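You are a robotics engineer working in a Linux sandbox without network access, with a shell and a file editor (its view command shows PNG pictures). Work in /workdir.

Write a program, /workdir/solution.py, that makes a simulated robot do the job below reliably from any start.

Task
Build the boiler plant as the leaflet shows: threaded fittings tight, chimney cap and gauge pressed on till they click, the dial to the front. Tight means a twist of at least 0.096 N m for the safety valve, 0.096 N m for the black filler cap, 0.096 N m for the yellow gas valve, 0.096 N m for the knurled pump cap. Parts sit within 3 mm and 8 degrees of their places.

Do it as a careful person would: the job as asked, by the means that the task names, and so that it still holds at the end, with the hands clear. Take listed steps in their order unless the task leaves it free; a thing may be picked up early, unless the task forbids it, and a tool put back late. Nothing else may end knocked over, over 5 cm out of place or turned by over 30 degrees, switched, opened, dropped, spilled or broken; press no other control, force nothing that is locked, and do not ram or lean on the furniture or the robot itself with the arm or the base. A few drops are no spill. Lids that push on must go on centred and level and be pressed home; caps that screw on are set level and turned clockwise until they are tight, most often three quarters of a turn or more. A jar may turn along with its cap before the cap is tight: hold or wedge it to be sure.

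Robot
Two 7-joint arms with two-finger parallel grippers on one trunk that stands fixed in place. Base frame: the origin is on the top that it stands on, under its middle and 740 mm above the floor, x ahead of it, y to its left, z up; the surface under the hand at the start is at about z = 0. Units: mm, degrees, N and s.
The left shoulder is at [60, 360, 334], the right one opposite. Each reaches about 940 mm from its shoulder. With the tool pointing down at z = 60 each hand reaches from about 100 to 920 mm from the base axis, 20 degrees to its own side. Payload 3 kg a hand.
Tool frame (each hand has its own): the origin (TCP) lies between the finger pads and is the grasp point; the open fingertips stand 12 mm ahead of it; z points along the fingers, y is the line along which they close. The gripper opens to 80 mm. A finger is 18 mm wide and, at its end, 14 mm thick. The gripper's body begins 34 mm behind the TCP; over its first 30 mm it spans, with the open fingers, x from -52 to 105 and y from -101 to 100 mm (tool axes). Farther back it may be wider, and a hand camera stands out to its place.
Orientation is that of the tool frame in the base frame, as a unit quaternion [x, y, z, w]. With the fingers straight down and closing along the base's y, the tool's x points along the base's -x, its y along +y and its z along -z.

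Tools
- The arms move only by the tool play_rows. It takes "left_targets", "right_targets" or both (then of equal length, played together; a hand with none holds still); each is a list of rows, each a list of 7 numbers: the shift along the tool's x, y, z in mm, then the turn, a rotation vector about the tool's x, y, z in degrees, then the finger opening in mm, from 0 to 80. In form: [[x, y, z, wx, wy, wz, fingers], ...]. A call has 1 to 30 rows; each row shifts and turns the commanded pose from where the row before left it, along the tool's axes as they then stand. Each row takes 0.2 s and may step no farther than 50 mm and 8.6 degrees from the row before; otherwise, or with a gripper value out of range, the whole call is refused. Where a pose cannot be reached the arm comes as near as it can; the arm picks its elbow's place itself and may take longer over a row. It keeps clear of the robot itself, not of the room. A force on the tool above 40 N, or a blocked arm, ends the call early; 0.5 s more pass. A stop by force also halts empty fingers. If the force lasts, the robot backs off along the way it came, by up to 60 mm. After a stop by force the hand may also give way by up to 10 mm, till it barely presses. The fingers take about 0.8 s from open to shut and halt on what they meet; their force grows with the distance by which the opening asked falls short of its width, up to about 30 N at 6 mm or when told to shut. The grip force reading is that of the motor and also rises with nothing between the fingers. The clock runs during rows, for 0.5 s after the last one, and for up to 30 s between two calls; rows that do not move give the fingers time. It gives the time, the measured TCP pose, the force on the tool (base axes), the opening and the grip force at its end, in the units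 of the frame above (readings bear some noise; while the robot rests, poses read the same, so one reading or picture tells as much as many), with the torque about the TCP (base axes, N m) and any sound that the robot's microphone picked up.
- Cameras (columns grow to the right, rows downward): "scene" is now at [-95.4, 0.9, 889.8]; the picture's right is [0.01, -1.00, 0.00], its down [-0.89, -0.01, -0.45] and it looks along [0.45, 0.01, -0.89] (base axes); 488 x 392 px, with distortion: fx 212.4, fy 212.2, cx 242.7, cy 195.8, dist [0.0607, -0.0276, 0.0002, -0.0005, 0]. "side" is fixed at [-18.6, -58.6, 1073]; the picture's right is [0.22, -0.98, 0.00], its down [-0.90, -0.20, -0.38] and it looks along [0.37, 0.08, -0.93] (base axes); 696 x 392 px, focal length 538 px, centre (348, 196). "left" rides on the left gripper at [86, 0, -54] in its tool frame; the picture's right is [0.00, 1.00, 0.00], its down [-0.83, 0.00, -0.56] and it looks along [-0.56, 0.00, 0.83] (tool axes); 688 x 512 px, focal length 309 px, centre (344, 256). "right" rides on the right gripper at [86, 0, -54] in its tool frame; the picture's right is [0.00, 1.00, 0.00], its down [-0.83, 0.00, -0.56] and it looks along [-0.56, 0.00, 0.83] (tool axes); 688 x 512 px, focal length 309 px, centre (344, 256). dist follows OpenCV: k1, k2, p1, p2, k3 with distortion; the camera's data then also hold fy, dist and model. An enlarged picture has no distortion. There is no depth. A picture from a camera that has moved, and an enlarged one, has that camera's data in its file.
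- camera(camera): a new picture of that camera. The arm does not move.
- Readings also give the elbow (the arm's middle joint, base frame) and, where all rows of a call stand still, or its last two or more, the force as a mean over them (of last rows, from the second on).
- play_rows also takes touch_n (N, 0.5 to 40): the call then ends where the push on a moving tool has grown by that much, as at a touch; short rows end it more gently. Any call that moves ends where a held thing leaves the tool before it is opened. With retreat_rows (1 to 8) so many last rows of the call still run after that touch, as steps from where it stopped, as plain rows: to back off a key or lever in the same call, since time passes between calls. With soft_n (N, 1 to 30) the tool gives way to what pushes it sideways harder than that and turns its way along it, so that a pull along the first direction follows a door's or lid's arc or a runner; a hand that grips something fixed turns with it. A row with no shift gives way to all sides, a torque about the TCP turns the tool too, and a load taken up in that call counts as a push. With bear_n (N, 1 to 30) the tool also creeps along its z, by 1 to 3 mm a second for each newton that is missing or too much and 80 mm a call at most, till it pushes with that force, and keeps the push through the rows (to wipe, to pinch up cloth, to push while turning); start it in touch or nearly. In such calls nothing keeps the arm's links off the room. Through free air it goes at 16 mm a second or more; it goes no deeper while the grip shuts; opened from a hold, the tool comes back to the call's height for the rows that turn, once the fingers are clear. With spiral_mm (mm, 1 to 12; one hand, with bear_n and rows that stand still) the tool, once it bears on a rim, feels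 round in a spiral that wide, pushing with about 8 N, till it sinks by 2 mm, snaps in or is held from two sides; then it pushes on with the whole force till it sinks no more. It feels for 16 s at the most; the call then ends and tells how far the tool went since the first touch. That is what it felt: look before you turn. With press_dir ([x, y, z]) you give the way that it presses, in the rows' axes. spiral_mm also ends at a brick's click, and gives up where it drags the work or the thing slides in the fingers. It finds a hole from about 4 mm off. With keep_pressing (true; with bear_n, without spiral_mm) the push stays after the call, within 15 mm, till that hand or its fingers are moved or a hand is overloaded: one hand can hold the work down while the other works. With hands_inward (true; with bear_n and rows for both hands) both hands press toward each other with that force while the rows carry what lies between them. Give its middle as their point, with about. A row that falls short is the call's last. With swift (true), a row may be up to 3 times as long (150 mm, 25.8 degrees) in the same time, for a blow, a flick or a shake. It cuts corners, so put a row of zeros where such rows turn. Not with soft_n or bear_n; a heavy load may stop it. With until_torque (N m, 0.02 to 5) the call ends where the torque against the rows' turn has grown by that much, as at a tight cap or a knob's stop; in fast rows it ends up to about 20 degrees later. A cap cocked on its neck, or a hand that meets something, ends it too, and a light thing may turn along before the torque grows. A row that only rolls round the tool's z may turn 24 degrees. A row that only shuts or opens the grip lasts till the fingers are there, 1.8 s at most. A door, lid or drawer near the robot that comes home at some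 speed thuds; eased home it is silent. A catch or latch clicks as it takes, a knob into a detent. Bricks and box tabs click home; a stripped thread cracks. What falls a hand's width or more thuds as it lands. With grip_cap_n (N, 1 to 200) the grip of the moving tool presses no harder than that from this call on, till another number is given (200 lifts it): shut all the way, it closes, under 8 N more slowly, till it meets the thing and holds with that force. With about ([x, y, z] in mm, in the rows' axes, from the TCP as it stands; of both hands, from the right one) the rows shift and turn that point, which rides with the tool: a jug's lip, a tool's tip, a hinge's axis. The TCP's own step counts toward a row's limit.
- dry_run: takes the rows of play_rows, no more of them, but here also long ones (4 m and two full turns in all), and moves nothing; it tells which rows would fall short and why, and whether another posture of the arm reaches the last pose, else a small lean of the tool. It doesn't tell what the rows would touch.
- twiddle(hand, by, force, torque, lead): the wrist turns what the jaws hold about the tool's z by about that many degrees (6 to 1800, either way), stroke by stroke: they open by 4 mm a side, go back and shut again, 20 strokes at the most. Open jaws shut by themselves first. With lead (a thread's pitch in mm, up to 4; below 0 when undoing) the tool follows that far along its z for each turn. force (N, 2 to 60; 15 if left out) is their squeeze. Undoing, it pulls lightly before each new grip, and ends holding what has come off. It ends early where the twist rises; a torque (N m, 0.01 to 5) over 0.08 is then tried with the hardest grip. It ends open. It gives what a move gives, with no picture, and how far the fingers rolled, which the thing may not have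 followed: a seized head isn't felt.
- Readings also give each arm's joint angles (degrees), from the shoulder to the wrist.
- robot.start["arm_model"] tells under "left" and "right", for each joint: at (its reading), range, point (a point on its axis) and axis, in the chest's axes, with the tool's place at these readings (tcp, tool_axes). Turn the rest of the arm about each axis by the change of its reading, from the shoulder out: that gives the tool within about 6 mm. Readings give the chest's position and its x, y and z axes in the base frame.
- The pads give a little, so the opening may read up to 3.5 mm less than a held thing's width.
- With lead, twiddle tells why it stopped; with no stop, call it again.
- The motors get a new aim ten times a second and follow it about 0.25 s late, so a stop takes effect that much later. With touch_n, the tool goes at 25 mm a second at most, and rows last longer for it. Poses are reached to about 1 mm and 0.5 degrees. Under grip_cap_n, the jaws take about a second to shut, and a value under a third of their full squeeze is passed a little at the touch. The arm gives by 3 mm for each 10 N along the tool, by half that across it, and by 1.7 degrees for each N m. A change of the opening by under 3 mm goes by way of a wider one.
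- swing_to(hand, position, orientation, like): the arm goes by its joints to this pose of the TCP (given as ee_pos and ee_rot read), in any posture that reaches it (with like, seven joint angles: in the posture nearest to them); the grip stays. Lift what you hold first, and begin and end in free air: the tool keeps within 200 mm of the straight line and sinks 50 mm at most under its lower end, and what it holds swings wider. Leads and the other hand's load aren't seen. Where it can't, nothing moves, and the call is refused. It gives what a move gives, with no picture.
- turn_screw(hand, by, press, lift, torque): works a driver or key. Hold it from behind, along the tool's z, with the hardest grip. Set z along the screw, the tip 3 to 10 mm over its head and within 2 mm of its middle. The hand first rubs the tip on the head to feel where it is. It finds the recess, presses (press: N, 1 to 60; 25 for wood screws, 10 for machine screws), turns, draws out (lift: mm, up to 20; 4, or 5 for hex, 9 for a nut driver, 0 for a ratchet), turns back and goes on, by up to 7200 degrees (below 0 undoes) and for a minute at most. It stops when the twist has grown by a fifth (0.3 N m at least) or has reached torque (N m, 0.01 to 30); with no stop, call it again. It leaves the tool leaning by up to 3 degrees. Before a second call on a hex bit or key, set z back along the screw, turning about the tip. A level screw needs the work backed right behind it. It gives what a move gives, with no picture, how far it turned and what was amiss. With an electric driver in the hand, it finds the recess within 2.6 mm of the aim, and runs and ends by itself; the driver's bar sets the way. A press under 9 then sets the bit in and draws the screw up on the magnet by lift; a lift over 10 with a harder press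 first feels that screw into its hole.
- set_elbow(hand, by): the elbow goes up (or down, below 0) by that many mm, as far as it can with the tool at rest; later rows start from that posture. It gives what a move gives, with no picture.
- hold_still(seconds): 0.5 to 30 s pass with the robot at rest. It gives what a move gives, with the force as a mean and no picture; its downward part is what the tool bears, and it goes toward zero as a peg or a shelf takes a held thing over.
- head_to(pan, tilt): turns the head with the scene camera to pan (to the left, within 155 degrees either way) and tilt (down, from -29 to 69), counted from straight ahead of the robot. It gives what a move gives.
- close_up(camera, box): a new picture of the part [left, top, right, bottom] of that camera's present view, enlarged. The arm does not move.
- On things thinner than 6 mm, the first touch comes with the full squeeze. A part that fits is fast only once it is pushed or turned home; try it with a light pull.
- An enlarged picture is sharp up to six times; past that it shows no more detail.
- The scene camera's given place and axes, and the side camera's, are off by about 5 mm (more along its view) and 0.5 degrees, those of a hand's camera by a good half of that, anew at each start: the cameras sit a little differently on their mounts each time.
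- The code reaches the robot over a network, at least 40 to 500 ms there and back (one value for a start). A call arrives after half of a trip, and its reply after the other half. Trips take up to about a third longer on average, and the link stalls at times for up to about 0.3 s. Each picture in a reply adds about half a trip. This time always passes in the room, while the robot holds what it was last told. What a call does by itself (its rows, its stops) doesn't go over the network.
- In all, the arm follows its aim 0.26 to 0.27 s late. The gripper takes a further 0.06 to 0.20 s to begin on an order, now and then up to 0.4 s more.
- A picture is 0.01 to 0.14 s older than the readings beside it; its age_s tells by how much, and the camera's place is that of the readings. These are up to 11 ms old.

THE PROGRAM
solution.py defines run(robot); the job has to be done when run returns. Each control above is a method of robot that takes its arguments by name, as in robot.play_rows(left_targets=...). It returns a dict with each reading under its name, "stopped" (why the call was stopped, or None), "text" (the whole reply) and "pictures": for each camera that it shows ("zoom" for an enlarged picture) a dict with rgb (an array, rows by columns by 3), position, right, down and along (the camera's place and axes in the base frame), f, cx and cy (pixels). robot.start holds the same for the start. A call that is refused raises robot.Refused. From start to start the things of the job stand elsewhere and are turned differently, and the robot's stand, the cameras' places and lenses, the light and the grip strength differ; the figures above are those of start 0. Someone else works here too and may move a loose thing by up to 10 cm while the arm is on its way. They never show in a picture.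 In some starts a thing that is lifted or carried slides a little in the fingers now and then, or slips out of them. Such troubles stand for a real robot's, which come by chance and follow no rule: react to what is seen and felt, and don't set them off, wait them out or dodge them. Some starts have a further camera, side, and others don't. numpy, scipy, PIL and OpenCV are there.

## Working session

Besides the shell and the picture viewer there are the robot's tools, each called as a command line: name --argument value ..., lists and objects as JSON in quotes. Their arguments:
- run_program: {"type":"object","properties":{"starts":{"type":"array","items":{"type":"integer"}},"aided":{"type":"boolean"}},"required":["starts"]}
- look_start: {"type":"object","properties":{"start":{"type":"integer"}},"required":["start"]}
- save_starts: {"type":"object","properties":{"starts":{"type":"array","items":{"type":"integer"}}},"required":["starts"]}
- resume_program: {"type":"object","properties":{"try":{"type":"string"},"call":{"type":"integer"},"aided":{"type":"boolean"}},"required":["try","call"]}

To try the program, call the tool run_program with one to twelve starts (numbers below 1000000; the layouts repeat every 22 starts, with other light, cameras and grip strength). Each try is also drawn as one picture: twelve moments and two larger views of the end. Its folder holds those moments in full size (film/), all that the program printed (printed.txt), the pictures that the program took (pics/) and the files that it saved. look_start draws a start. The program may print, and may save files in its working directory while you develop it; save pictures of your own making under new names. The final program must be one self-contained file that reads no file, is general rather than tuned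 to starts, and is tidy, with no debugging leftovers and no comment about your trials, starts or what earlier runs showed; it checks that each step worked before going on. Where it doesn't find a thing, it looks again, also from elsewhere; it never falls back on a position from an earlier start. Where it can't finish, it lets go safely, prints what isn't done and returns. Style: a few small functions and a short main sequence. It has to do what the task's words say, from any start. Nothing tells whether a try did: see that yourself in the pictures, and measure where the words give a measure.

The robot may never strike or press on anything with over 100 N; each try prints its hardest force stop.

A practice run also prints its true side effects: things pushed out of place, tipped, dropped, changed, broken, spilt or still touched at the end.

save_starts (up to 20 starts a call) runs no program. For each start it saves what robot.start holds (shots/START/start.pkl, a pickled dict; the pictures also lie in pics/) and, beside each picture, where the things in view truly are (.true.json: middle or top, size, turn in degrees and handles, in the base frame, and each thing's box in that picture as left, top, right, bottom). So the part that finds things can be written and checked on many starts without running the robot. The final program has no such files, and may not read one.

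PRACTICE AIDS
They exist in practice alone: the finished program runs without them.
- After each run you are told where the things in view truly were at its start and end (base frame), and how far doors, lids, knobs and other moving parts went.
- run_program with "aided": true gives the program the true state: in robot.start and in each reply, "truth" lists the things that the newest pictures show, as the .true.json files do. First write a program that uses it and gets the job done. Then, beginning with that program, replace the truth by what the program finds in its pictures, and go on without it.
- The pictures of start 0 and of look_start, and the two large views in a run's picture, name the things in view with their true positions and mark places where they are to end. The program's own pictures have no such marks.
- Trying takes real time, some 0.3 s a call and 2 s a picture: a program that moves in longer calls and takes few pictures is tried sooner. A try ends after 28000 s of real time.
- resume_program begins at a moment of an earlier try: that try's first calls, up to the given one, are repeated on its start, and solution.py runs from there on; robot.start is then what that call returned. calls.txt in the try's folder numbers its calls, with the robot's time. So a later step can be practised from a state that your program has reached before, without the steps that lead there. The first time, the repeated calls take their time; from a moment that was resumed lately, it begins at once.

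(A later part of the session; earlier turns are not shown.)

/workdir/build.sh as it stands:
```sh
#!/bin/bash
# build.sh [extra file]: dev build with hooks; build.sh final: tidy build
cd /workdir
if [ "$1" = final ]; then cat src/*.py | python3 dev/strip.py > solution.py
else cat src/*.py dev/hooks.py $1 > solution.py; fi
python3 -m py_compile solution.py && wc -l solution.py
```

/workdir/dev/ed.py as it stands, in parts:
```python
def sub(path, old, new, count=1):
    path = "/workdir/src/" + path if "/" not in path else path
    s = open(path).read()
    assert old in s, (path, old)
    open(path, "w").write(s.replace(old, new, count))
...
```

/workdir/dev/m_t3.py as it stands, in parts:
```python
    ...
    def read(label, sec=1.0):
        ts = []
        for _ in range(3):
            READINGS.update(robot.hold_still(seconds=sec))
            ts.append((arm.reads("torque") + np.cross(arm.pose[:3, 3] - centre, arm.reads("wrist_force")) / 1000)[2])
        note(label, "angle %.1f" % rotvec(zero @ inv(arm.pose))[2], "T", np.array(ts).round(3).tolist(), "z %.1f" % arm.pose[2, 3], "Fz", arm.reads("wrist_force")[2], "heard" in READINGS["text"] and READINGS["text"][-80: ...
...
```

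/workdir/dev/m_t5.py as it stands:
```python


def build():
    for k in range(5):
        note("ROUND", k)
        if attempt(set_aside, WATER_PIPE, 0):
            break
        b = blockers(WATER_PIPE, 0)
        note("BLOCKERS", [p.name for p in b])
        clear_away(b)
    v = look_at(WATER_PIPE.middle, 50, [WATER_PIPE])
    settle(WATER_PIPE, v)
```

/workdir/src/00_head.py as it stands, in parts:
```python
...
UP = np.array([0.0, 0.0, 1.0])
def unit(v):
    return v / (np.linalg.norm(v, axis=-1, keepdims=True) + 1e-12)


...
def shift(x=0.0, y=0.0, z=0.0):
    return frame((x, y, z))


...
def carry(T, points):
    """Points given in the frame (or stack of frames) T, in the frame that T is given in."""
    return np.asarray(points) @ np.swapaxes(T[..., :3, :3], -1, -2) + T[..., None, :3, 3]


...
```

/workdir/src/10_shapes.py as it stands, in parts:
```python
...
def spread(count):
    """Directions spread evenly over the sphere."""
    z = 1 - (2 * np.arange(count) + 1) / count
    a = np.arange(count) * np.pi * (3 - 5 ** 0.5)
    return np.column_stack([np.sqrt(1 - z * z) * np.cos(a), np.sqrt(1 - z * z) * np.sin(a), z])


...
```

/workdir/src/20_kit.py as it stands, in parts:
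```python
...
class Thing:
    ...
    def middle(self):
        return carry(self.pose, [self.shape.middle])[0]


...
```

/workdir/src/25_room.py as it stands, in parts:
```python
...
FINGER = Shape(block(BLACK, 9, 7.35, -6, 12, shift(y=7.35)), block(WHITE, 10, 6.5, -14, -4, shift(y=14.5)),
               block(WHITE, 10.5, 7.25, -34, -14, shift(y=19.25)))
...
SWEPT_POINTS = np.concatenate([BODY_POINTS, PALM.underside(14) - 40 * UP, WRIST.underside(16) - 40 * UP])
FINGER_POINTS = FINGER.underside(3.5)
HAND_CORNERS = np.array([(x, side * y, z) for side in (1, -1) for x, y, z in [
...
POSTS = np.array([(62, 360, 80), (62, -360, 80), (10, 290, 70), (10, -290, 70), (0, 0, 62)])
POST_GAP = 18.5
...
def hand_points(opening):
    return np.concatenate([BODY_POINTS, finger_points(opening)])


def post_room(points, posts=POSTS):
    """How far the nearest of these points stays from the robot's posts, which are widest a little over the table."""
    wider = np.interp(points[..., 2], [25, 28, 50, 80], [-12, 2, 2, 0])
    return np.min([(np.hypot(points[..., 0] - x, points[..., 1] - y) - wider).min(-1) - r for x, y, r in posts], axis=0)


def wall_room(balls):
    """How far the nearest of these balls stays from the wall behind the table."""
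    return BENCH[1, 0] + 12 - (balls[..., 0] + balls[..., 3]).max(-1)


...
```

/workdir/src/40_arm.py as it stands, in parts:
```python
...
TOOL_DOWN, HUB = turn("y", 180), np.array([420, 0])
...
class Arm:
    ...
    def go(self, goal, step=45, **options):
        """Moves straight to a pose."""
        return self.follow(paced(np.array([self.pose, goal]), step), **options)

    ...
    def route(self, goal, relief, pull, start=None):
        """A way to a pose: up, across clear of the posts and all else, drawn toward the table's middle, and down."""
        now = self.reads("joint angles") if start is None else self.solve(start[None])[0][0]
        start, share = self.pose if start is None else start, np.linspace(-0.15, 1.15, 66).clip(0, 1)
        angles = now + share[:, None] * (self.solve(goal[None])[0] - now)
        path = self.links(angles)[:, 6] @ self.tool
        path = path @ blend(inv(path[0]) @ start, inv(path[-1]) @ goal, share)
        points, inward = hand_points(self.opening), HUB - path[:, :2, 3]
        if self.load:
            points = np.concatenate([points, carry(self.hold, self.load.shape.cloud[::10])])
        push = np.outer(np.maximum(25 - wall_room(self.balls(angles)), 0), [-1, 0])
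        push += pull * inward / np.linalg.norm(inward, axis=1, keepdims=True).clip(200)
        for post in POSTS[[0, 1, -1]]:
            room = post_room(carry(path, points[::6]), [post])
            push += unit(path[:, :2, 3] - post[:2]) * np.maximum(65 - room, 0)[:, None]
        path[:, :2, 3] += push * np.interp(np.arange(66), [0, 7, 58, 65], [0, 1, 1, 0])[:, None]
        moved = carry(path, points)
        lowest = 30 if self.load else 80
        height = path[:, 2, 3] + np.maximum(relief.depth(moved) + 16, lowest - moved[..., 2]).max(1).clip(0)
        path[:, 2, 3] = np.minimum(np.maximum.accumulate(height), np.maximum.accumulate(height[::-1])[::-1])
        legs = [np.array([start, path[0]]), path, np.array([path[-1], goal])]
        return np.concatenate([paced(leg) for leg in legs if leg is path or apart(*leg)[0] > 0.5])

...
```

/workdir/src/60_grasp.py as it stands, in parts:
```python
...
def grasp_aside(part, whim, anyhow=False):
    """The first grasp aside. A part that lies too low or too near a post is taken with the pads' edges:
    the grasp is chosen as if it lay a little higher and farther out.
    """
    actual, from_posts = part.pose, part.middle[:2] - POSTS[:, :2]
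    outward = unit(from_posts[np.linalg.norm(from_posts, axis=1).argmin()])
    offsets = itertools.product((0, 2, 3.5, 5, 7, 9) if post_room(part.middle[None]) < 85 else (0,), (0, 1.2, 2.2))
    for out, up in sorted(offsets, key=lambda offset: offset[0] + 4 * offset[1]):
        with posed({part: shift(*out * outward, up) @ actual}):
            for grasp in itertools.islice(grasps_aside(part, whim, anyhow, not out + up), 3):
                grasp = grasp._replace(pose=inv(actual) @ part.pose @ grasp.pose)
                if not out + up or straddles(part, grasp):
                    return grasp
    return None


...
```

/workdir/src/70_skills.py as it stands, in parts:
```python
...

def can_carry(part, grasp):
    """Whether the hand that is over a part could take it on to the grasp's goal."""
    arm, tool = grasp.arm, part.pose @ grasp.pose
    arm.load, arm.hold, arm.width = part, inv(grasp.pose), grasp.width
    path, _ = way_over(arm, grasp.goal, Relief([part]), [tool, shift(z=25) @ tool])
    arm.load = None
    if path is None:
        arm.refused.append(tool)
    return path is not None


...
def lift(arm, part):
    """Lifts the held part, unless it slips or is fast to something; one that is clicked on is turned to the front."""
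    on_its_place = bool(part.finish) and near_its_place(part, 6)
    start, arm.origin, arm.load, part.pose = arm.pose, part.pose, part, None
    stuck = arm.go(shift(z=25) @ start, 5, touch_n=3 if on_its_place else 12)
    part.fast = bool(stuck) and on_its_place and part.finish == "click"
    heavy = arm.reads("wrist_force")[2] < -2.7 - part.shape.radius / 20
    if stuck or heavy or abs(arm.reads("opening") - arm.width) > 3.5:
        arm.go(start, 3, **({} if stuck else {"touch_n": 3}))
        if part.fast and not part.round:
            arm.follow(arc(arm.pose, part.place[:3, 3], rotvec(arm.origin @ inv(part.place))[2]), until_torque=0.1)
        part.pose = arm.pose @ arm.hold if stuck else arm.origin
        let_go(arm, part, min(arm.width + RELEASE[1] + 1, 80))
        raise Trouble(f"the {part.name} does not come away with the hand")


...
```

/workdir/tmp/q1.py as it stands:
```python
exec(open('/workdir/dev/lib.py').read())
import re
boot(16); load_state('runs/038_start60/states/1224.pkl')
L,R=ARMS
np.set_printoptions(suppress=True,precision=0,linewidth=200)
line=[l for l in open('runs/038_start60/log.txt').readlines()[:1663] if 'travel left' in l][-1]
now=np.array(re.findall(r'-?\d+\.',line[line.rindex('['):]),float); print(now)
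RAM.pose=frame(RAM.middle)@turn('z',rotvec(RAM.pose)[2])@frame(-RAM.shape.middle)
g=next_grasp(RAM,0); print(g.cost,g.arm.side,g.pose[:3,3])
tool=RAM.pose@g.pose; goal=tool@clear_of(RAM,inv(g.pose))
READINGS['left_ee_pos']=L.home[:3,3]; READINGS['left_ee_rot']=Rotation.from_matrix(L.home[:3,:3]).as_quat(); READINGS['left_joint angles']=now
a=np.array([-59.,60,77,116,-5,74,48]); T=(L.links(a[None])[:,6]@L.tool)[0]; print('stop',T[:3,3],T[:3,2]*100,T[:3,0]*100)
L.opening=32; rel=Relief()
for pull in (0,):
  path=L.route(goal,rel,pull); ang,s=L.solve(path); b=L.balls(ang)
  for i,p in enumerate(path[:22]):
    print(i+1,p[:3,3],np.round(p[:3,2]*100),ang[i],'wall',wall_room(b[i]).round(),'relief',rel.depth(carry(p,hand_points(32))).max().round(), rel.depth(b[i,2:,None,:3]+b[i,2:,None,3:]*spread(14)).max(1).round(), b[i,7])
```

```bash
cd /workdir && sed -n 2021,2042p runs/038_start54/log.txt | cut -c1-330; sed -n 2163,2183p runs/038_start54/log.txt | cut -c1-300; grep -n "blue pipe" runs/0*_start{10,32}/log.txt | grep "gripped\|TROUBLE\|NOGRASP\|PLAN" | cut -c1-200 | tail -20
```

```text
[5019 cpu 187 t3117.2]   choose blue pipe [ 191.09 -333.63    6.45] tilt 92 0.38 0.99 0.41 t92 | 0.39 1.01 0.41 t92
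[5019 cpu 187 t3117.2]   flip [108, -39]
[5019 cpu 187 t3117.2] inspect blue pipe 0.39 0.41 [ 191. -334.    6.] tilt 92 d[-0.46  0.94 -0.45] tilt 2.1 yaw 0.5
[5023 cpu 190 t3117.2] PLAN blue pipe 15.25 left 11.90 27.90 [-8.98 11.25 34.96] lean 25 []
[5034 cpu 190 t3126.8]   play r 22  [ 369.6 -578.3  359.1] F [-0.3  0.5 -0.2] T [0.01 0.02 0.01] w 16.8 
[5034 cpu 190 t3126.8] travel right 1.96 0.58 [-51. -32.  14. 145.   8.  66.  -8.]
[5035 cpu 190 t3126.8] DRY left 18 0 [ 188. -317.   17.] (row 18: meet the robot's body; 3.0 mm and 0.0 degrees; another posture of the arm reaches the last pose)
[5037 cpu 190 t3126.8] DRY left 18 70 [ 188. -317.   17.] (row 18: meet the robot's body; 5.0 mm and 0.0 degrees; no clear posture reaches the last pose from here; it does with the tool
[5047 cpu 190 t3134.5]   play l 37  [ 255.  -246.7   96.3] F [ 0.5 -0.6 -0.3] T [-0.03  0.   -0.01] w 27.9 
[5050 cpu 190 t3137.0]   play l 37  [ 196.  -309.1   35.8] F [ 0.5 -0.2 -0.1] T [-0.01 -0.01  0.  ] w 27.9 
[5050 cpu 190 t3137.0] travel left 2.74 0.38 [ 46.  52.  32. 103.  -4.  20. -70.]
[5052 cpu 190 t3137.0] view 311 left f 723 [ 272.6  -243.95   52.18]
[5052 cpu 190 t3137.0] hover blue pipe 0.57 209.00 d[-0.32 -0.1  -1.63] tilt 0.2 yaw -0.0
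[5055 cpu 190 t3139.1]   play l 3  [ 194.6 -313.4   33. ] F [-0.2  0.6  0.2] T [0. 0. 0.] w 27.9 
[5057 cpu 190 t3141.1]   play l 6 {'touch_n': 5} [ 190.3 -317.5   17.8] F [ 0.3  1.3 -0.4] T [-0.01 -0.02  0.  ] w 27.9 
[5059 cpu 190 t3142.4]   play l 1  [ 190.  -317.5   18.1] F [-0.6 -0.1  0.3] T [ 0.01  0.   -0.02] w 10.5 
[5059 cpu 190 t3142.4] gripped blue pipe 10.5 11.90 -0.65 -0.92 0.64 25.5
[5062 cpu 190 t3144.2]   play l 8 {'touch_n': 12} [ 190.  -317.6   30. ] F [ 0.5 -1.   0. ] T [0.02 0.02 0.  ] w 10.4  left hand out of reach, approached as far as the arm can: row 5 (row 5: the arm would meet the robot's body; short by 5.0 mm and 0.0 degrees)
[5066 cpu 190 t3146.9]   play l 26  [ 235.7 -278.8   51.8] F [2.2 0.5 1.1] T [-0.04  0.16 -0.03] w 0.0 row 8: the held thing left the tool; 
[5066 cpu 190 t3146.9] TROUBLE the blue pipe is not where it was
[5070 cpu 191 t3151.3]   play l 16  [431.5  63.  237.4] F [-1.   0.6  0.3] T [-0.01 -0.05  0.02] w 0.0 
[5070 cpu 191 t3151.3] travel left 2.64 0.37 [   3.   -4.   35.  137.    7.   49. -133.]
[5294 cpu 204 t3303.1]   choose blue pipe [ 190.38 -337.58    6.67] tilt 92 0.44 1.00 0.75 t92 | 0.44 1.00 0.76 t92
[5294 cpu 204 t3303.1]   flip [144, -43]
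[5294 cpu 204 t3303.1] inspect blue pipe 0.44 0.76 [ 190. -338.    7.] tilt 92 d[-0.68  0.61 -0.74] tilt 1.6 yaw -0.5
[5295 cpu 205 t3303.1] PLAN blue pipe 14.46 left 11.90 27.90 [-9.03 11.26 35.07] lean 25 []
[5303 cpu 205 t3310.7]   play r 24  [ 370.5 -579.5  360.3] F [-0.3  0.2  1.1] T [ 0.01 -0.04  0.01] w 16.8 
[5303 cpu 205 t3310.7] travel right 0.77 0.32 [-47. -32.  10. 145.   6.  66.  -5.]
[5305 cpu 205 t3310.7] DRY left 18 0 [ 189. -321.   17.] (row 18: meet the robot's body; 3.0 mm and 0.0 degrees; another posture of the arm reaches the last pose)
[5316 cpu 205 t3318.7]   play l 35  [ 206.6 -309.2  100.7] F [1.  0.4 0.3] T [ 0.03  0.01 -0.01] w 28.2 
[5318 cpu 205 t3320.8]   play l 35  [ 198.9 -316.5   43.1] F [-0.5  0.1  0. ] T [0.   0.03 0.02] w 28.2 
[5318 cpu 205 t3320.8] travel left 5.66 0.59 [ 40.  56.  39. 100. -15.  25. -68.]
[5319 cpu 205 t3320.8] DRY left 29 0 [366. 307.  28.] (row 1: meet the robot's body; 3.0 mm and 0.0 degrees; another posture of the arm reaches the last pose)
[5320 cpu 205 t3320.8] DRY left 29 70 [366. 307.  28.] (row 1: meet the robot's body; 3.0 mm and 0.0 degrees; another posture of the arm reaches the last pose)
[5321 cpu 205 t3320.8] DRY left 18 150 [366. 307.  28.] (row 1: meet the robot's body; 3.0 mm and 0.0 degrees; another posture of the arm reaches the last pose)
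[5322 cpu 205 t3320.8] DRY left 29 0 [366. 307.  28.] (row 1: meet the robot's body; 3.0 mm and 0.0 degrees; another posture of the arm reaches the last pose)
[5322 cpu 205 t3320.8] DRY left 29 70 [366. 307.  28.] (row 1: meet the robot's body; 3.0 mm and 0.0 degrees; another posture of the arm reaches the last pose)
[5323 cpu 205 t3320.8] DRY left 18 150 [366. 307.  28.] (row 1: meet the robot's body; 3.0 mm and 0.0 degrees; another posture of the arm reaches the last pose)
[5324 cpu 205 t3320.8] DRY left 29 0 [366. 307.  28.] (row 1: meet the robot's body; 3.0 mm and 0.0 degrees; another posture of the arm reaches the last pose)
[5325 cpu 205 t3320.8] DRY left 29 70 [366. 307.  28.] (row 1: meet the robot's body; 3.0 mm and 0.0 degrees; another posture of the arm reaches the last pose)
[5326 cpu 205 t3320.8] DRY left 18 150 [366. 307.  28.] (row 1: meet the robot's body; 3.0 mm and 0.0 degrees; another posture of the arm reaches the last pose)
[5329 cpu 208 t3320.8] NOGRASP blue pipe [ 190. -338.    7.]
[5341 cpu 220 t3320.8] CHECKPOINT 1623 blue pipe False rss 312
runs/036_start10/log.txt:383:[ 588 cpu  93 t 586.6] PLAN blue pipe 17.12 left 11.90 18.90 [-14.42  10.54  32.06] lean 20 []
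runs/036_start10/log.txt:394:[ 604 cpu  94 t 608.8] TROUBLE the hand met something on its way to the blue pipe
runs/034_start32/log.txt:60:[ 166 cpu  12 t2782.0] NOGRASP blue pipe [ 191. -333.    6.]
runs/034_start32/log.txt:71:[ 181 cpu  13 t2793.9] NOGRASP blue pipe [ 191. -333.    6.]
runs/034_start32/log.txt:82:[ 193 cpu  14 t2802.6] NOGRASP blue pipe [ 191. -333.    6.]
runs/034_start32/log.txt:93:[ 205 cpu  15 t2811.7] NOGRASP blue pipe [ 191. -333.    6.]
runs/034_start32/log.txt:104:[ 218 cpu  17 t2820.7] NOGRASP blue pipe [ 191. -333.    6.]
runs/034_start32/log.txt:215:[ 474 cpu  37 t2972.8] NOGRASP blue pipe [ 191. -333.    6.]
runs/035_start32/log.txt:134:[ 148 cpu  32 t 157.6] NOGRASP blue pipe [ 191. -333.    6.]
runs/035_start32/log.txt:135:[ 148 cpu  32 t 157.6] TROUBLE the blue pipe cannot be moved aside
runs/035_start32/log.txt:145:[ 157 cpu  33 t 168.6] NOGRASP blue pipe [ 191. -334.    6.]
runs/035_start32/log.txt:146:[ 157 cpu  33 t 168.6] TROUBLE the blue pipe cannot be moved aside
runs/035_start32/log.txt:156:[ 165 cpu  34 t 177.8] NOGRASP blue pipe [ 191. -334.    6.]
runs/035_start32/log.txt:157:[ 165 cpu  34 t 177.8] TROUBLE the blue pipe cannot be moved aside
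runs/035_start32/log.txt:167:[ 173 cpu  35 t 187.1] NOGRASP blue pipe [ 191. -334.    6.]
runs/035_start32/log.txt:168:[ 173 cpu  35 t 187.1] TROUBLE the blue pipe cannot be moved aside
runs/036_start32/log.txt:134:[ 152 cpu  33 t 158.2] NOGRASP blue pipe [ 191. -333.    6.]
runs/036_start32/log.txt:135:[ 152 cpu  33 t 158.2] TROUBLE the blue pipe cannot be moved aside
runs/036_start32/log.txt:192:[ 265 cpu  45 t 257.9] PLAN blue pipe 15.20 left 11.90 27.90 [-13.32  11.13  32.48] lean 25 []
runs/036_start32/log.txt:203:[ 289 cpu  45 t 282.4] gripped blue pipe 10.6 11.90 1.19 -0.56 1.15 25.8
```

```bash
cd /workdir && export OMP_NUM_THREADS=1 OPENBLAS_NUM_THREADS=1 && sed -n 200,215p runs/036_start32/log.txt | cut -c1-260; cat dev/ed.py; cat > tmp/e1.py <<'E'
exec(open('/workdir/dev/ed.py').read())
sub('src/25_room.py','''def wall_room(balls):''','''def from_posts(point):
    """The level direction in which a point gets away from the nearest post."""
    away = point[:2] - POSTS[:, :2]
    return unit(away[np.linalg.norm(away, axis=1).argmin()])


def wall_room(balls):''')
sub('src/60_grasp.py','''    actual, from_posts = part.pose, part.middle[:2] - POSTS[:, :2]
    outward = unit(from_posts[np.linalg.norm(from_posts, axis=1).argmin()])
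''','''    actual, outward = part.pose, from_posts(part.middle)
''')
sub('src/70_skills.py','''def can_carry(part, grasp):''','''def raised(tool, width):
    """The tool's pose after lifting a part; beside a post, which is wider higher up, it is also farther out."""
    beside_post = post_room(carry(tool, hand_points(width))) < POST_GAP + 8
    return shift(*10 * beside_post * from_posts(tool[:3, 3]), 25) @ tool


def can_carry(part, grasp):''')
sub('src/70_skills.py','[tool, shift(z=25) @ tool]','[tool, raised(tool, grasp.width)]')
sub('src/70_skills.py','arm.go(shift(z=25) @ start, 5,','arm.go(raised(start, arm.width), 5,')
sub('src/40_arm.py','''        points, inward = hand_points(self.opening), HUB - path[:, :2, 3]
''','''        points, inward = np.r_[hand_points(self.opening), 62 * spread(40) - 205 * UP], HUB - path[:, :2, 3]
''')
E
python3 tmp/e1.py; grep -n "def spread" -A6 src/00_head.py src/10_shapes.py; python3 tmp/q1.py | cut -c1-190 | tail -14
```

```text
[ 283 cpu  45 t 278.6]   play l 3  [ 198.  -311.5   32.5] F [ 0.2 -0.7  0.1] T [0.02 0.02 0.01] w 27.9 
[ 286 cpu  45 t 280.9]   play l 6 {'touch_n': 5} [ 193.7 -316.9   19. ] F [-0.8 -0.8  0.3] T [-0.02  0.01  0.02] w 27.9 row 6: touch; 
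[ 289 cpu  45 t 282.4]   play l 1  [ 192.4 -316.7   19.4] F [-4.5 -0.8  1.2] T [-0.02  0.05 -0.1 ] w 10.6 
[ 289 cpu  45 t 282.4] gripped blue pipe 10.6 11.90 1.19 -0.56 1.15 25.8
[ 292 cpu  45 t 284.8]   play l 8 {'touch_n': 12} [ 194.4 -316.    43.2] F [0.8 0.6 0. ] T [-0.02  0.    0.01] w 10.6 
[ 299 cpu  45 t 290.2]   play l 21  [247.6 -72.2  42. ] F [ 0.4 -0.3  0.2] T [0.03 0.   0.02] w 10.6 
[ 299 cpu  45 t 290.2] travel left 0.91 0.04 [  18.   41.   45.  123.  -26.   55. -144.]
[ 302 cpu  45 t 292.7]   play l 12 {'touch_n': 3} [247.4 -72.9  26.6] F [ 0.  -1.2 -0.5] T [ 0.01 -0.01 -0.01] w 10.6 row 8: touch; 
[ 304 cpu  45 t 294.5]   play l 1  [247.4 -72.9  26.6] F [0.6 0.  0.4] T [0.01 0.02 0.04] w 16.9 
[ 305 cpu  45 t 296.3]   play l 5  [253.3 -79.1  45.3] F [-0.8  0.3 -1. ] T [-0.01 -0.01  0.  ] w 16.9 
[ 309 cpu  45 t 300.9]   play l 16  [245.8 -62.5 142.5] F [-0.6  0.1  0. ] T [-0.02  0.02  0.01] w 16.9 
[ 309 cpu  45 t 300.9] travel left 1.06 0.25 [ 15.   8.  49. 145.   0.  29. -87.]
[ 310 cpu  46 t 300.9] view 35 left f 1041 [325.37 -19.75 191.56]
[ 314 cpu  46 t 306.0]   play l 16  [ 248.8 -142.1  118.4] F [ 0.6  0.4 -0.2] T [ 0.   -0.02 -0.01] w 16.9 
[ 314 cpu  46 t 306.0] travel left 0.46 0.55 [  28.   45.   49.  102.  -31.   82. -163.]
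[ 315 cpu  46 t 306.0] view 36 left f 1048 [ 275.08 -242.6   126.28]
def sub(path, old, new, count=1):
    path = "/workdir/src/" + path if "/" not in path else path
    s = open(path).read()
    assert old in s, (path, old)
    open(path, "w").write(s.replace(old, new, count))
def cut(path, first, before, new):
    """replace from `first` up to (not including) `before` (None = end)"""
    path = "/workdir/src/" + path if "/" not in path else path
    s = open(path).read()
    i = s.index(first); j = s.index(before, i + 1) if before else len(s)
    open(path, "w").write(s[:i] + new + s[j:])
src/10_shapes.py:56:def spread(count):
src/10_shapes.py-57-    """Directions spread evenly over the sphere."""
src/10_shapes.py-58-    z = 1 - (2 * np.arange(count) + 1) / count
src/10_shapes.py-59-    a = np.arange(count) * np.pi * (3 - 5 ** 0.5)
src/10_shapes.py-60-    return np.column_stack([np.sqrt(1 - z * z) * np.cos(a), np.sqrt(1 - z * z) * np.sin(a), z])
src/10_shapes.py-61-
src/10_shapes.py-62-
9 [553. 296. 283.] [-39. -62. -68.] [ -8.  12.   1. 114.  35.  89.   3.] wall 32.0 relief -106.0 [-548. -514. -475. -437. -408. -364. -178.  -92. -252. -153. -340. -142. -182.] [633. 424. 42
10 [549. 256. 267.] [-46. -63. -63.] [ -4.  14.   2. 113.  37.  90.   5.] wall 23.0 relief -85.0 [-540. -502. -460. -418. -276. -122. -123.  -72. -161. -104. -311. -131. -158.] [642. 385. 39
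11 [537. 217. 251.] [-51. -63. -59.] [ -1.  17.   2. 114.  39.  90.   7.] wall 23.0 relief -73.0 [-534. -493. -446. -400. -239.  -80.  -77.  -50. -129.  -97. -303. -132. -163.] [642. 346. 37
12 [526. 175. 244.] [-57. -62. -54.] [  3.  18.   2. 113.  42.  91.  11.] wall 23.0 relief -62.0 [-528. -485. -437. -389. -191.  -38.  -71.  -43. -131. -100. -303. -141. -175.] [642. 302. 35
13 [516. 132. 244.] [-62. -60. -51.] [  7.  20.   3. 112.  44.  92.  15.] wall 23.0 relief -57.0 [-523. -479. -431. -363. -169.  -31.  -73.  -46. -142. -108. -309. -154. -191.] [642. 255. 34
14 [507.  88. 244.] [-66. -58. -48.] [ 11.  22.   3. 109.  46.  93.  19.] wall 23.0 relief -50.0 [-516. -472. -424. -352. -160.  -25.  -74.  -48. -153. -117. -257. -167. -138.] [642. 207. 34
15 [499.  45. 244.] [-70. -55. -46.] [ 15.  25.   4. 106.  47.  93.  24.] wall 23.0 relief -48.0 [-507. -464. -417. -339. -151.  -20.  -75.  -53. -163. -124. -255. -177. -130.] [642. 158. 33
16 [492.   1. 244.] [-73. -52. -44.] [ 19.  28.   4. 102.  49.  94.  30.] wall 24.0 relief -48.0 [-495. -455. -358. -327. -145.  -16.  -77.  -54. -156. -130. -252. -188. -102.] [641. 108. 33
17 [486. -43. 242.] [-76. -48. -44.] [23. 32.  5. 96. 49. 94. 35.] wall 24.0 relief -46.0 [-480. -419. -271. -289. -137.  -13.  -78.  -58. -153. -134. -249. -193.  -98.] [641.  56. 331.  62.
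18 [481. -87. 238.] [-78. -44. -44.] [26. 36.  6. 89. 49. 94. 41.] wall 24.0 relief -45.0 [-451. -354. -239. -230. -129.  -12.  -78.  -57. -150. -137. -292. -196.  -71.] [641.   4. 329.  62.
19 [ 464. -125.  228.] [-79. -40. -46.] [30. 39.  7. 86. 49. 93. 45.] wall 39.0 relief -77.0 [-396. -336. -218. -244. -142.  -29.  -96. -124.  -82. -156. -293. -191. -139.] [626. -43. 322.  
20 [ 444. -154.  203.] [-80. -37. -47.] [33. 42.  7. 84. 48. 90. 46.] wall 57.0 relief -45.0 [-383. -320. -220. -217. -152.  -24. -107. -180.  -60. -170. -242. -131. -159.] [608. -77. 300.  
21 [ 427. -177.  169.] [-80. -35. -49.] [35. 46.  8. 83. 47. 87. 47.] wall 74.0 relief -26.0 [-365. -270. -196. -154. -150.  -23. -111. -146.  -51. -115. -197.  -97. -106.] [ 591. -105.  269
22 [ 413. -193.  131.] [-80. -33. -50.] [37. 50.  9. 81. 47. 84. 47.] wall 88.0 relief -65.0 [-311. -244. -167. -121. -137.  -12. -136. -101.  -22.  -73. -158.  -54.  -68.] [ 577. -126.  233
```

```bash
cd /workdir && export OMP_NUM_THREADS=1 OPENBLAS_NUM_THREADS=1 && cat > tmp/e1.py <<'E'
exec(open('/workdir/dev/ed.py').read())
sub('src/40_arm.py','''        points, inward = np.r_[hand_points(self.opening), 62 * spread(40) - 205 * UP], HUB - path[:, :2, 3]
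''','''        points, inward = hand_points(self.opening), HUB - path[:, :2, 3]
''')
sub('src/40_arm.py','''        moved = carry(path, points)
''','''        moved = carry(path, np.r_[points, WRIST_JOINT_POINTS])
''')
sub('src/25_room.py','''FINGER_POINTS = FINGER''','''WRIST_JOINT_POINTS = 62 * spread(40) - 205 * UP
FINGER_POINTS = FINGER''')
E
python3 tmp/e1.py; python3 tmp/q1.py | cut -c1-190 | tail -9 | head -4; ./build.sh dev/m_t5.py; cat limits; ls skip until margin omit 2>&1
```

```text
14 [507.  88. 244.] [-66. -58. -48.] [ 11.  22.   3. 109.  46.  93.  19.] wall 23.0 relief -50.0 [-516. -472. -424. -352. -160.  -25.  -74.  -48. -153. -117. -257. -167. -138.] [642. 207. 34
15 [499.  45. 244.] [-70. -55. -46.] [ 15.  25.   4. 106.  47.  93.  24.] wall 23.0 relief -48.0 [-507. -464. -417. -339. -151.  -20.  -75.  -53. -163. -124. -255. -177. -130.] [642. 158. 33
16 [492.   1. 244.] [-73. -52. -44.] [ 19.  28.   4. 102.  49.  94.  30.] wall 24.0 relief -48.0 [-495. -455. -358. -327. -145.  -16.  -77.  -54. -156. -130. -252. -188. -102.] [641. 108. 33
17 [486. -43. 242.] [-76. -48. -44.] [23. 32.  5. 96. 49. 94. 35.] wall 24.0 relief -46.0 [-480. -419. -271. -289. -137.  -13.  -78.  -58. -153. -134. -249. -193.  -98.] [641.  56. 331.  62.
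2165 solution.py
9 4500
ls: cannot access 'skip': No such file or directory
ls: cannot access 'until': No such file or directory
ls: cannot access 'margin': No such file or directory
ls: cannot access 'omit': No such file or directory
```

run_program --starts '[10,32,54,76,98,120]'

```text
start 10: the program ran to its end; ended at 432 s after 198 calls; force stops 0; side effects: none; picture: runs/039_start10/film.png
truly, at the start (base frame, mm): boiler bedplate middle [380.0, 50.0, 7.0], turned -90.0 degrees; ceramic burner middle [328.0, 381.0, 34.0], turned -78.0 degrees; boiler saddle middle [201.0, 404.0, 33.0], turned 41.0 degrees; boiler saddle middle [203.0, 319.0, 31.0], turned -105.0 degrees; copper boiler middle [479.0, 372.0, 47.0], turned -78.0 degrees; steam dome middle [347.0, -413.0, 15.0], turned -23.0 degrees; black chimney middle [311.0, 218.0, 40.0], turned 59.0 degrees; red gas tank middle [150.0, 88.0, 31.0], turned 177.0 degrees; blue water tank middle [209.0, 167.0, 24.0], turned -146.0 degrees; hand pump middle [405.0, 402.0, 34.0], turned -78.0 degrees; wing valve middle [231.0, -5.0, 10.0], turned -52.0 degrees; pump ram middle [418.0, -415.0, 24.0], turned -19.0 degrees; yellow gas pipe middle [444.0, -206.0, 31.0], turned 98.0 degrees; white feed pipe middle [181.0, -262.0, 21.0], turned -86.0 degrees; blue water pipe middle [192.0, -333.0, 7.0], turned -138.0 degrees; safety valve middle [363.0, 70.0, 30.0], turned 137.0 degrees
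truly, at the end (base frame, mm): boiler bedplate middle [380.0, 50.0, 7.0], turned -90.0 degrees; ceramic burner middle [328.0, 381.0, 34.0], turned -78.0 degrees; boiler saddle middle [201.0, 404.0, 33.0], turned 41.0 degrees; boiler saddle middle [203.0, 319.0, 31.0], turned -105.0 degrees; copper boiler middle [479.0, 372.0, 47.0], turned -78.0 degrees; steam dome middle [347.0, -413.0, 15.0], turned -23.0 degrees; black chimney middle [311.0, 218.0, 40.0], turned 59.0 degrees; red gas tank middle [150.0, 88.0, 31.0], turned 177.0 degrees; blue water tank middle [209.0, 167.0, 24.0], turned -146.0 degrees; hand pump middle [405.0, 402.0, 34.0], turned -78.0 degrees; wing valve middle [231.0, -5.0, 10.0], turned -52.0 degrees; pump ram middle [418.0, -415.0, 24.0], turned -19.0 degrees; yellow gas pipe middle [445.0, -205.0, 31.0], turned 98.0 degrees; white feed pipe middle [477.0, -172.0, 32.0], turned 102.0 degrees; blue water pipe middle [352.0, -177.0, 17.0], turned -135.0 degrees; safety valve middle [363.0, 70.0, 30.0], turned 137.0 degrees
Not done: left saddle, right saddle, burner, boiler, filler cap, safety valve, chimney, dome, gauge, chimney cap, pump, water tank, gas tank, wing valve, pump cap, gas valve, pump ram, yellow pipe, white pipe, blue pipe

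start 32: the program ran to its end; ended at 315 s after 151 calls; force stops 0; side effects: none; picture: runs/039_start32/film.png
truly, at the start (base frame, mm): boiler bedplate middle [380.0, 50.0, 7.0], turned -90.0 degrees; ceramic burner middle [328.0, 381.0, 34.0], turned -78.0 degrees; boiler saddle middle [201.0, 404.0, 33.0], turned 41.0 degrees; boiler saddle middle [203.0, 319.0, 31.0], turned -105.0 degrees; copper boiler middle [479.0, 372.0, 47.0], turned -78.0 degrees; steam dome middle [347.0, -413.0, 15.0], turned -23.0 degrees; black chimney middle [311.0, 218.0, 40.0], turned 59.0 degrees; red gas tank middle [150.0, 88.0, 31.0], turned 177.0 degrees; blue water tank middle [209.0, 167.0, 24.0], turned -146.0 degrees; hand pump middle [405.0, 402.0, 34.0], turned -78.0 degrees; wing valve middle [231.0, -5.0, 10.0], turned -52.0 degrees; pump ram middle [418.0, -415.0, 24.0], turned -19.0 degrees; yellow gas pipe middle [444.0, -206.0, 31.0], turned 98.0 degrees; white feed pipe middle [181.0, -263.0, 21.0], turned -86.0 degrees; blue water pipe middle [192.0, -334.0, 7.0], turned -138.0 degrees; safety valve middle [363.0, 70.0, 30.0], turned 137.0 degrees
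truly, at the end (base frame, mm): boiler bedplate middle [380.0, 50.0, 7.0], turned -90.0 degrees; ceramic burner middle [328.0, 381.0, 34.0], turned -78.0 degrees; boiler saddle middle [201.0, 404.0, 33.0], turned 41.0 degrees; boiler saddle middle [203.0, 319.0, 31.0], turned -105.0 degrees; copper boiler middle [479.0, 372.0, 47.0], turned -78.0 degrees; steam dome middle [347.0, -413.0, 15.0], turned -23.0 degrees; black chimney middle [311.0, 218.0, 40.0], turned 59.0 degrees; red gas tank middle [150.0, 88.0, 31.0], turned 177.0 degrees; blue water tank middle [209.0, 167.0, 24.0], turned -146.0 degrees; hand pump middle [405.0, 402.0, 34.0], turned -78.0 degrees; wing valve middle [231.0, -5.0, 10.0], turned -52.0 degrees; pump ram middle [418.0, -415.0, 24.0], turned -19.0 degrees; yellow gas pipe middle [445.0, -205.0, 31.0], turned 98.0 degrees; white feed pipe middle [477.0, -172.0, 32.0], turned 103.0 degrees; blue water pipe middle [230.0, -74.0, 7.0], turned 135.0 degrees; safety valve middle [363.0, 70.0, 30.0], turned 137.0 degrees
Not done: left saddle, right saddle, burner, boiler, filler cap, safety valve, chimney, dome, gauge, chimney cap, pump, water tank, gas tank, wing valve, pump cap, gas valve, pump ram, yellow pipe, white pipe, blue pipe

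start 54: the program crashed; ended at 326 s after 162 calls; force stops 0; side effects: none; picture: runs/039_start54/film.png
truly, at the start (base frame, mm): boiler bedplate middle [380.0, 50.0, 7.0], turned -90.0 degrees; ceramic burner middle [328.0, 381.0, 34.0], turned -78.0 degrees; boiler saddle middle [201.0, 404.0, 33.0], turned 41.0 degrees; boiler saddle middle [203.0, 319.0, 31.0], turned -105.0 degrees; copper boiler middle [479.0, 372.0, 47.0], turned -78.0 degrees; steam dome middle [347.0, -413.0, 15.0], turned -23.0 degrees; black chimney middle [311.0, 218.0, 40.0], turned 59.0 degrees; red gas tank middle [150.0, 88.0, 31.0], turned 177.0 degrees; blue water tank middle [209.0, 167.0, 24.0], turned -146.0 degrees; hand pump middle [405.0, 402.0, 34.0], turned -78.0 degrees; wing valve middle [231.0, -5.0, 10.0], turned -52.0 degrees; pump ram middle [418.0, -415.0, 24.0], turned -19.0 degrees; yellow gas pipe middle [444.0, -206.0, 31.0], turned 98.0 degrees; white feed pipe middle [181.0, -263.0, 21.0], turned -86.0 degrees; blue water pipe middle [192.0, -334.0, 7.0], turned -138.0 degrees; safety valve middle [363.0, 70.0, 30.0], turned 137.0 degrees
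truly, at the end (base frame, mm): boiler bedplate middle [380.0, 50.0, 7.0], turned -90.0 degrees; ceramic burner middle [328.0, 381.0, 34.0], turned -78.0 degrees; boiler saddle middle [201.0, 404.0, 33.0], turned 41.0 degrees; boiler saddle middle [203.0, 319.0, 31.0], turned -105.0 degrees; copper boiler middle [479.0, 372.0, 47.0], turned -78.0 degrees; steam dome middle [347.0, -413.0, 15.0], turned -23.0 degrees; black chimney middle [311.0, 218.0, 40.0], turned 59.0 degrees; red gas tank middle [150.0, 88.0, 31.0], turned 177.0 degrees; blue water tank middle [209.0, 167.0, 24.0], turned -146.0 degrees; hand pump middle [405.0, 402.0, 34.0], turned -78.0 degrees; wing valve middle [231.0, -5.0, 10.0], turned -52.0 degrees; pump ram middle [418.0, -415.0, 24.0], turned -19.0 degrees; yellow gas pipe middle [444.0, -206.0, 31.0], turned 98.0 degrees; white feed pipe middle [476.0, -172.0, 32.0], turned 102.0 degrees; blue water pipe middle [192.0, -334.0, 7.0], turned -138.0 degrees; safety valve middle [363.0, 70.0, 30.0], turned 137.0 degrees
Traceback (most recent call last):
  File "solution.py", line 2013, in run
    build()
    ~~~~~^^
  File "solution.py", line 2161, in build
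    b = blockers(WATER_PIPE, 0)
  File "solution.py", line 1555, in blockers
    grasp, relief = next_grasp(part, whim), Relief([part])
                    ~~~~~~~~~~^^^^^^^^^^^^
  File "solution.py", line 1536, in next_grasp
    return first_plan(part, [final_goal(part)], whim) or grasp_aside(part, whim)
           ~~~~~~~~~~^^^^^^^^^^^^^^^^^^^^^^^^^^^^^^^^
  File "solution.py", line 1413, in first_plan
    return next(filter(None, plans), None)
  File "solution.py", line 1412, in <genexpr>
    plans = (plan(part, goal, limit + whim, relief, whim) for goal in goals for limit in (7, 30))
             ~~~~^^^^^^^^^^^^^^^^^^^^^^^^^^^^^^^^^^^^^^^^
  File "solution.py", line 1386, in plan
    (widths, flaws, kinds, tools), both = holds(part), (part.pose @ twins, goal.pose() @ part.twins)
                                                                           ~~~~~~~~~^^
  File "solution.py", line 1443, in <lambda>
    return Goal(lambda: shift(z=part.thread) @ part.place, part.hosts, part.depth - part.thread, part.finish)
                                               ^^^^^^^^^^
  File "solution.py", line 274, in place
    points = np.array([carry(host.pose, [point])[0] for host, point in self.seat])
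                       ~~~~~^^^^^^^^^^^^^^^^^^^^
  File "solution.py", line 52, in carry
    return np.asarray(points) @ np.swapaxes(T[..., :3, :3], -1, -2) + T[..., None, :3, 3]
                                            ~^^^^^^^^^^^^^
TypeError: 'NoneType' object is not subscriptable

start 76: the program ran to its end; ended at 289 s after 147 calls; force stops 0; side effects: none; picture: runs/039_start76/film.png
truly, at the start (base frame, mm): boiler bedplate middle [380.0, 50.0, 7.0], turned -90.0 degrees; ceramic burner middle [328.0, 381.0, 34.0], turned -78.0 degrees; boiler saddle middle [201.0, 404.0, 33.0], turned 41.0 degrees; boiler saddle middle [203.0, 319.0, 31.0], turned -105.0 degrees; copper boiler middle [479.0, 372.0, 47.0], turned -78.0 degrees; steam dome middle [347.0, -413.0, 15.0], turned -23.0 degrees; black chimney middle [311.0, 218.0, 40.0], turned 59.0 degrees; red gas tank middle [150.0, 88.0, 31.0], turned 177.0 degrees; blue water tank middle [209.0, 167.0, 24.0], turned -146.0 degrees; hand pump middle [405.0, 402.0, 34.0], turned -78.0 degrees; wing valve middle [231.0, -5.0, 10.0], turned -52.0 degrees; pump ram middle [418.0, -415.0, 24.0], turned -19.0 degrees; yellow gas pipe middle [444.0, -206.0, 31.0], turned 98.0 degrees; white feed pipe middle [181.0, -262.0, 21.0], turned -86.0 degrees; blue water pipe middle [192.0, -333.0, 7.0], turned -138.0 degrees; safety valve middle [363.0, 70.0, 30.0], turned 137.0 degrees
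truly, at the end (base frame, mm): boiler bedplate middle [380.0, 50.0, 7.0], turned -90.0 degrees; ceramic burner middle [328.0, 381.0, 34.0], turned -78.0 degrees; boiler saddle middle [201.0, 404.0, 33.0], turned 41.0 degrees; boiler saddle middle [203.0, 319.0, 31.0], turned -105.0 degrees; copper boiler middle [479.0, 372.0, 47.0], turned -78.0 degrees; steam dome middle [347.0, -413.0, 15.0], turned -23.0 degrees; black chimney middle [311.0, 218.0, 40.0], turned 59.0 degrees; red gas tank middle [150.0, 88.0, 31.0], turned 177.0 degrees; blue water tank middle [209.0, 167.0, 24.0], turned -146.0 degrees; hand pump middle [405.0, 402.0, 34.0], turned -78.0 degrees; wing valve middle [231.0, -5.0, 10.0], turned -52.0 degrees; pump ram middle [418.0, -415.0, 24.0], turned -19.0 degrees; yellow gas pipe middle [446.0, -205.0, 31.0], turned 98.0 degrees; white feed pipe middle [478.0, -172.0, 32.0], turned 101.0 degrees; blue water pipe middle [230.0, -72.0, 7.0], turned 134.0 degrees; safety valve middle [363.0, 70.0, 30.0], turned 137.0 degrees
Not done: left saddle, right saddle, burner, boiler, filler cap, safety valve, chimney, dome, gauge, chimney cap, pump, water tank, gas tank, wing valve, pump cap, gas valve, pump ram, yellow pipe, white pipe, blue pipe

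start 98: the program crashed; ended at 418 s after 180 calls; force stops 0; side effects: none; picture: runs/039_start98/film.png
truly, at the start (base frame, mm): boiler bedplate middle [380.0, 50.0, 7.0], turned -90.0 degrees; ceramic burner middle [328.0, 381.0, 34.0], turned -78.0 degrees; boiler saddle middle [201.0, 404.0, 33.0], turned 41.0 degrees; boiler saddle middle [203.0, 319.0, 31.0], turned -105.0 degrees; copper boiler middle [479.0, 372.0, 47.0], turned -78.0 degrees; steam dome middle [347.0, -413.0, 15.0], turned -23.0 degrees; black chimney middle [311.0, 218.0, 40.0], turned 59.0 degrees; red gas tank middle [150.0, 88.0, 31.0], turned 177.0 degrees; blue water tank middle [209.0, 167.0, 24.0], turned -146.0 degrees; hand pump middle [405.0, 402.0, 34.0], turned -78.0 degrees; wing valve middle [231.0, -5.0, 10.0], turned -52.0 degrees; pump ram middle [418.0, -415.0, 24.0], turned -19.0 degrees; yellow gas pipe middle [444.0, -206.0, 31.0], turned 98.0 degrees; white feed pipe middle [181.0, -262.0, 21.0], turned -86.0 degrees; blue water pipe middle [192.0, -333.0, 7.0], turned -138.0 degrees; safety valve middle [363.0, 70.0, 30.0], turned 137.0 degrees
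truly, at the end (base frame, mm): boiler bedplate middle [380.0, 50.0, 7.0], turned -90.0 degrees; ceramic burner middle [328.0, 381.0, 34.0], turned -78.0 degrees; boiler saddle middle [201.0, 404.0, 33.0], turned 41.0 degrees; boiler saddle middle [203.0, 319.0, 31.0], turned -105.0 degrees; copper boiler middle [479.0, 372.0, 47.0], turned -78.0 degrees; steam dome middle [347.0, -413.0, 15.0], turned -23.0 degrees; black chimney middle [311.0, 218.0, 40.0], turned 59.0 degrees; red gas tank middle [150.0, 88.0, 31.0], turned 177.0 degrees; blue water tank middle [209.0, 167.0, 24.0], turned -146.0 degrees; hand pump middle [405.0, 402.0, 34.0], turned -78.0 degrees; wing valve middle [231.0, -5.0, 10.0], turned -52.0 degrees; pump ram middle [418.0, -415.0, 24.0], turned -19.0 degrees; yellow gas pipe middle [444.0, -206.0, 31.0], turned 98.0 degrees; white feed pipe middle [476.0, -172.0, 32.0], turned 102.0 degrees; blue water pipe middle [192.0, -333.0, 7.0], turned -138.0 degrees; safety valve middle [363.0, 70.0, 30.0], turned 137.0 degrees
Traceback (most recent call last):
  File "solution.py", line 2013, in run
    build()
    ~~~~~^^
  File "solution.py", line 2161, in build
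    b = blockers(WATER_PIPE, 0)
  File "solution.py", line 1555, in blockers
    grasp, relief = next_grasp(part, whim), Relief([part])
                    ~~~~~~~~~~^^^^^^^^^^^^
  File "solution.py", line 1536, in next_grasp
    return first_plan(part, [final_goal(part)], whim) or grasp_aside(part, whim)
           ~~~~~~~~~~^^^^^^^^^^^^^^^^^^^^^^^^^^^^^^^^
  File "solution.py", line 1413, in first_plan
    return next(filter(None, plans), None)
  File "solution.py", line 1412, in <genexpr>
    plans = (plan(part, goal, limit + whim, relief, whim) for goal in goals for limit in (7, 30))
             ~~~~^^^^^^^^^^^^^^^^^^^^^^^^^^^^^^^^^^^^^^^^
  File "solution.py", line 1386, in plan
    (widths, flaws, kinds, tools), both = holds(part), (part.pose @ twins, goal.pose() @ part.twins)
                                                                           ~~~~~~~~~^^
  File "solution.py", line 1443, in <lambda>
    return Goal(lambda: shift(z=part.thread) @ part.place, part.hosts, part.depth - part.thread, part.finish)
                                               ^^^^^^^^^^
  File "solution.py", line 274, in place
    points = np.array([carry(host.pose, [point])[0] for host, point in self.seat])
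                       ~~~~~^^^^^^^^^^^^^^^^^^^^
  File "solution.py", line 52, in carry
    return np.asarray(points) @ np.swapaxes(T[..., :3, :3], -1, -2) + T[..., None, :3, 3]
                                            ~^^^^^^^^^^^^^
TypeError: 'NoneType' object is not subscriptable

start 120: the program ran to its end; ended at 287 s after 152 calls; force stops 0; side effects: none; picture: runs/039_start120/film.png
truly, at the start (base frame, mm): boiler bedplate middle [380.0, 50.0, 7.0], turned -90.0 degrees; ceramic burner middle [328.0, 381.0, 34.0], turned -78.0 degrees; boiler saddle middle [201.0, 404.0, 33.0], turned 41.0 degrees; boiler saddle middle [203.0, 319.0, 31.0], turned -105.0 degrees; copper boiler middle [479.0, 372.0, 47.0], turned -78.0 degrees; steam dome middle [347.0, -413.0, 15.0], turned -23.0 degrees; black chimney middle [311.0, 218.0, 40.0], turned 59.0 degrees; red gas tank middle [150.0, 88.0, 31.0], turned 177.0 degrees; blue water tank middle [209.0, 167.0, 24.0], turned -146.0 degrees; hand pump middle [405.0, 402.0, 34.0], turned -78.0 degrees; wing valve middle [231.0, -5.0, 10.0], turned -52.0 degrees; pump ram middle [418.0, -415.0, 24.0], turned -19.0 degrees; yellow gas pipe middle [444.0, -206.0, 31.0], turned 98.0 degrees; white feed pipe middle [181.0, -263.0, 21.0], turned -86.0 degrees; blue water pipe middle [192.0, -334.0, 7.0], turned -138.0 degrees; safety valve middle [363.0, 70.0, 30.0], turned 137.0 degrees
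truly, at the end (base frame, mm): boiler bedplate middle [380.0, 50.0, 7.0], turned -90.0 degrees; ceramic burner middle [328.0, 381.0, 34.0], turned -78.0 degrees; boiler saddle middle [201.0, 404.0, 33.0], turned 41.0 degrees; boiler saddle middle [203.0, 319.0, 31.0], turned -105.0 degrees; copper boiler middle [479.0, 372.0, 47.0], turned -78.0 degrees; steam dome middle [347.0, -413.0, 15.0], turned -23.0 degrees; black chimney middle [311.0, 218.0, 40.0], turned 59.0 degrees; red gas tank middle [150.0, 88.0, 31.0], turned 177.0 degrees; blue water tank middle [209.0, 167.0, 24.0], turned -146.0 degrees; hand pump middle [405.0, 402.0, 34.0], turned -78.0 degrees; wing valve middle [231.0, -5.0, 10.0], turned -52.0 degrees; pump ram middle [418.0, -415.0, 24.0], turned -19.0 degrees; yellow gas pipe middle [446.0, -205.0, 31.0], turned 98.0 degrees; white feed pipe middle [477.0, -172.0, 32.0], turned 102.0 degrees; blue water pipe middle [228.0, -72.0, 7.0], turned 134.0 degrees; safety valve middle [363.0, 70.0, 30.0], turned 137.0 degrees
Not done: left saddle, right saddle, burner, boiler, filler cap, safety valve, chimney, dome, gauge, chimney cap, pump, water tank, gas tank, wing valve, pump cap, gas valve, pump ram, yellow pipe, white pipe, blue pipe
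```

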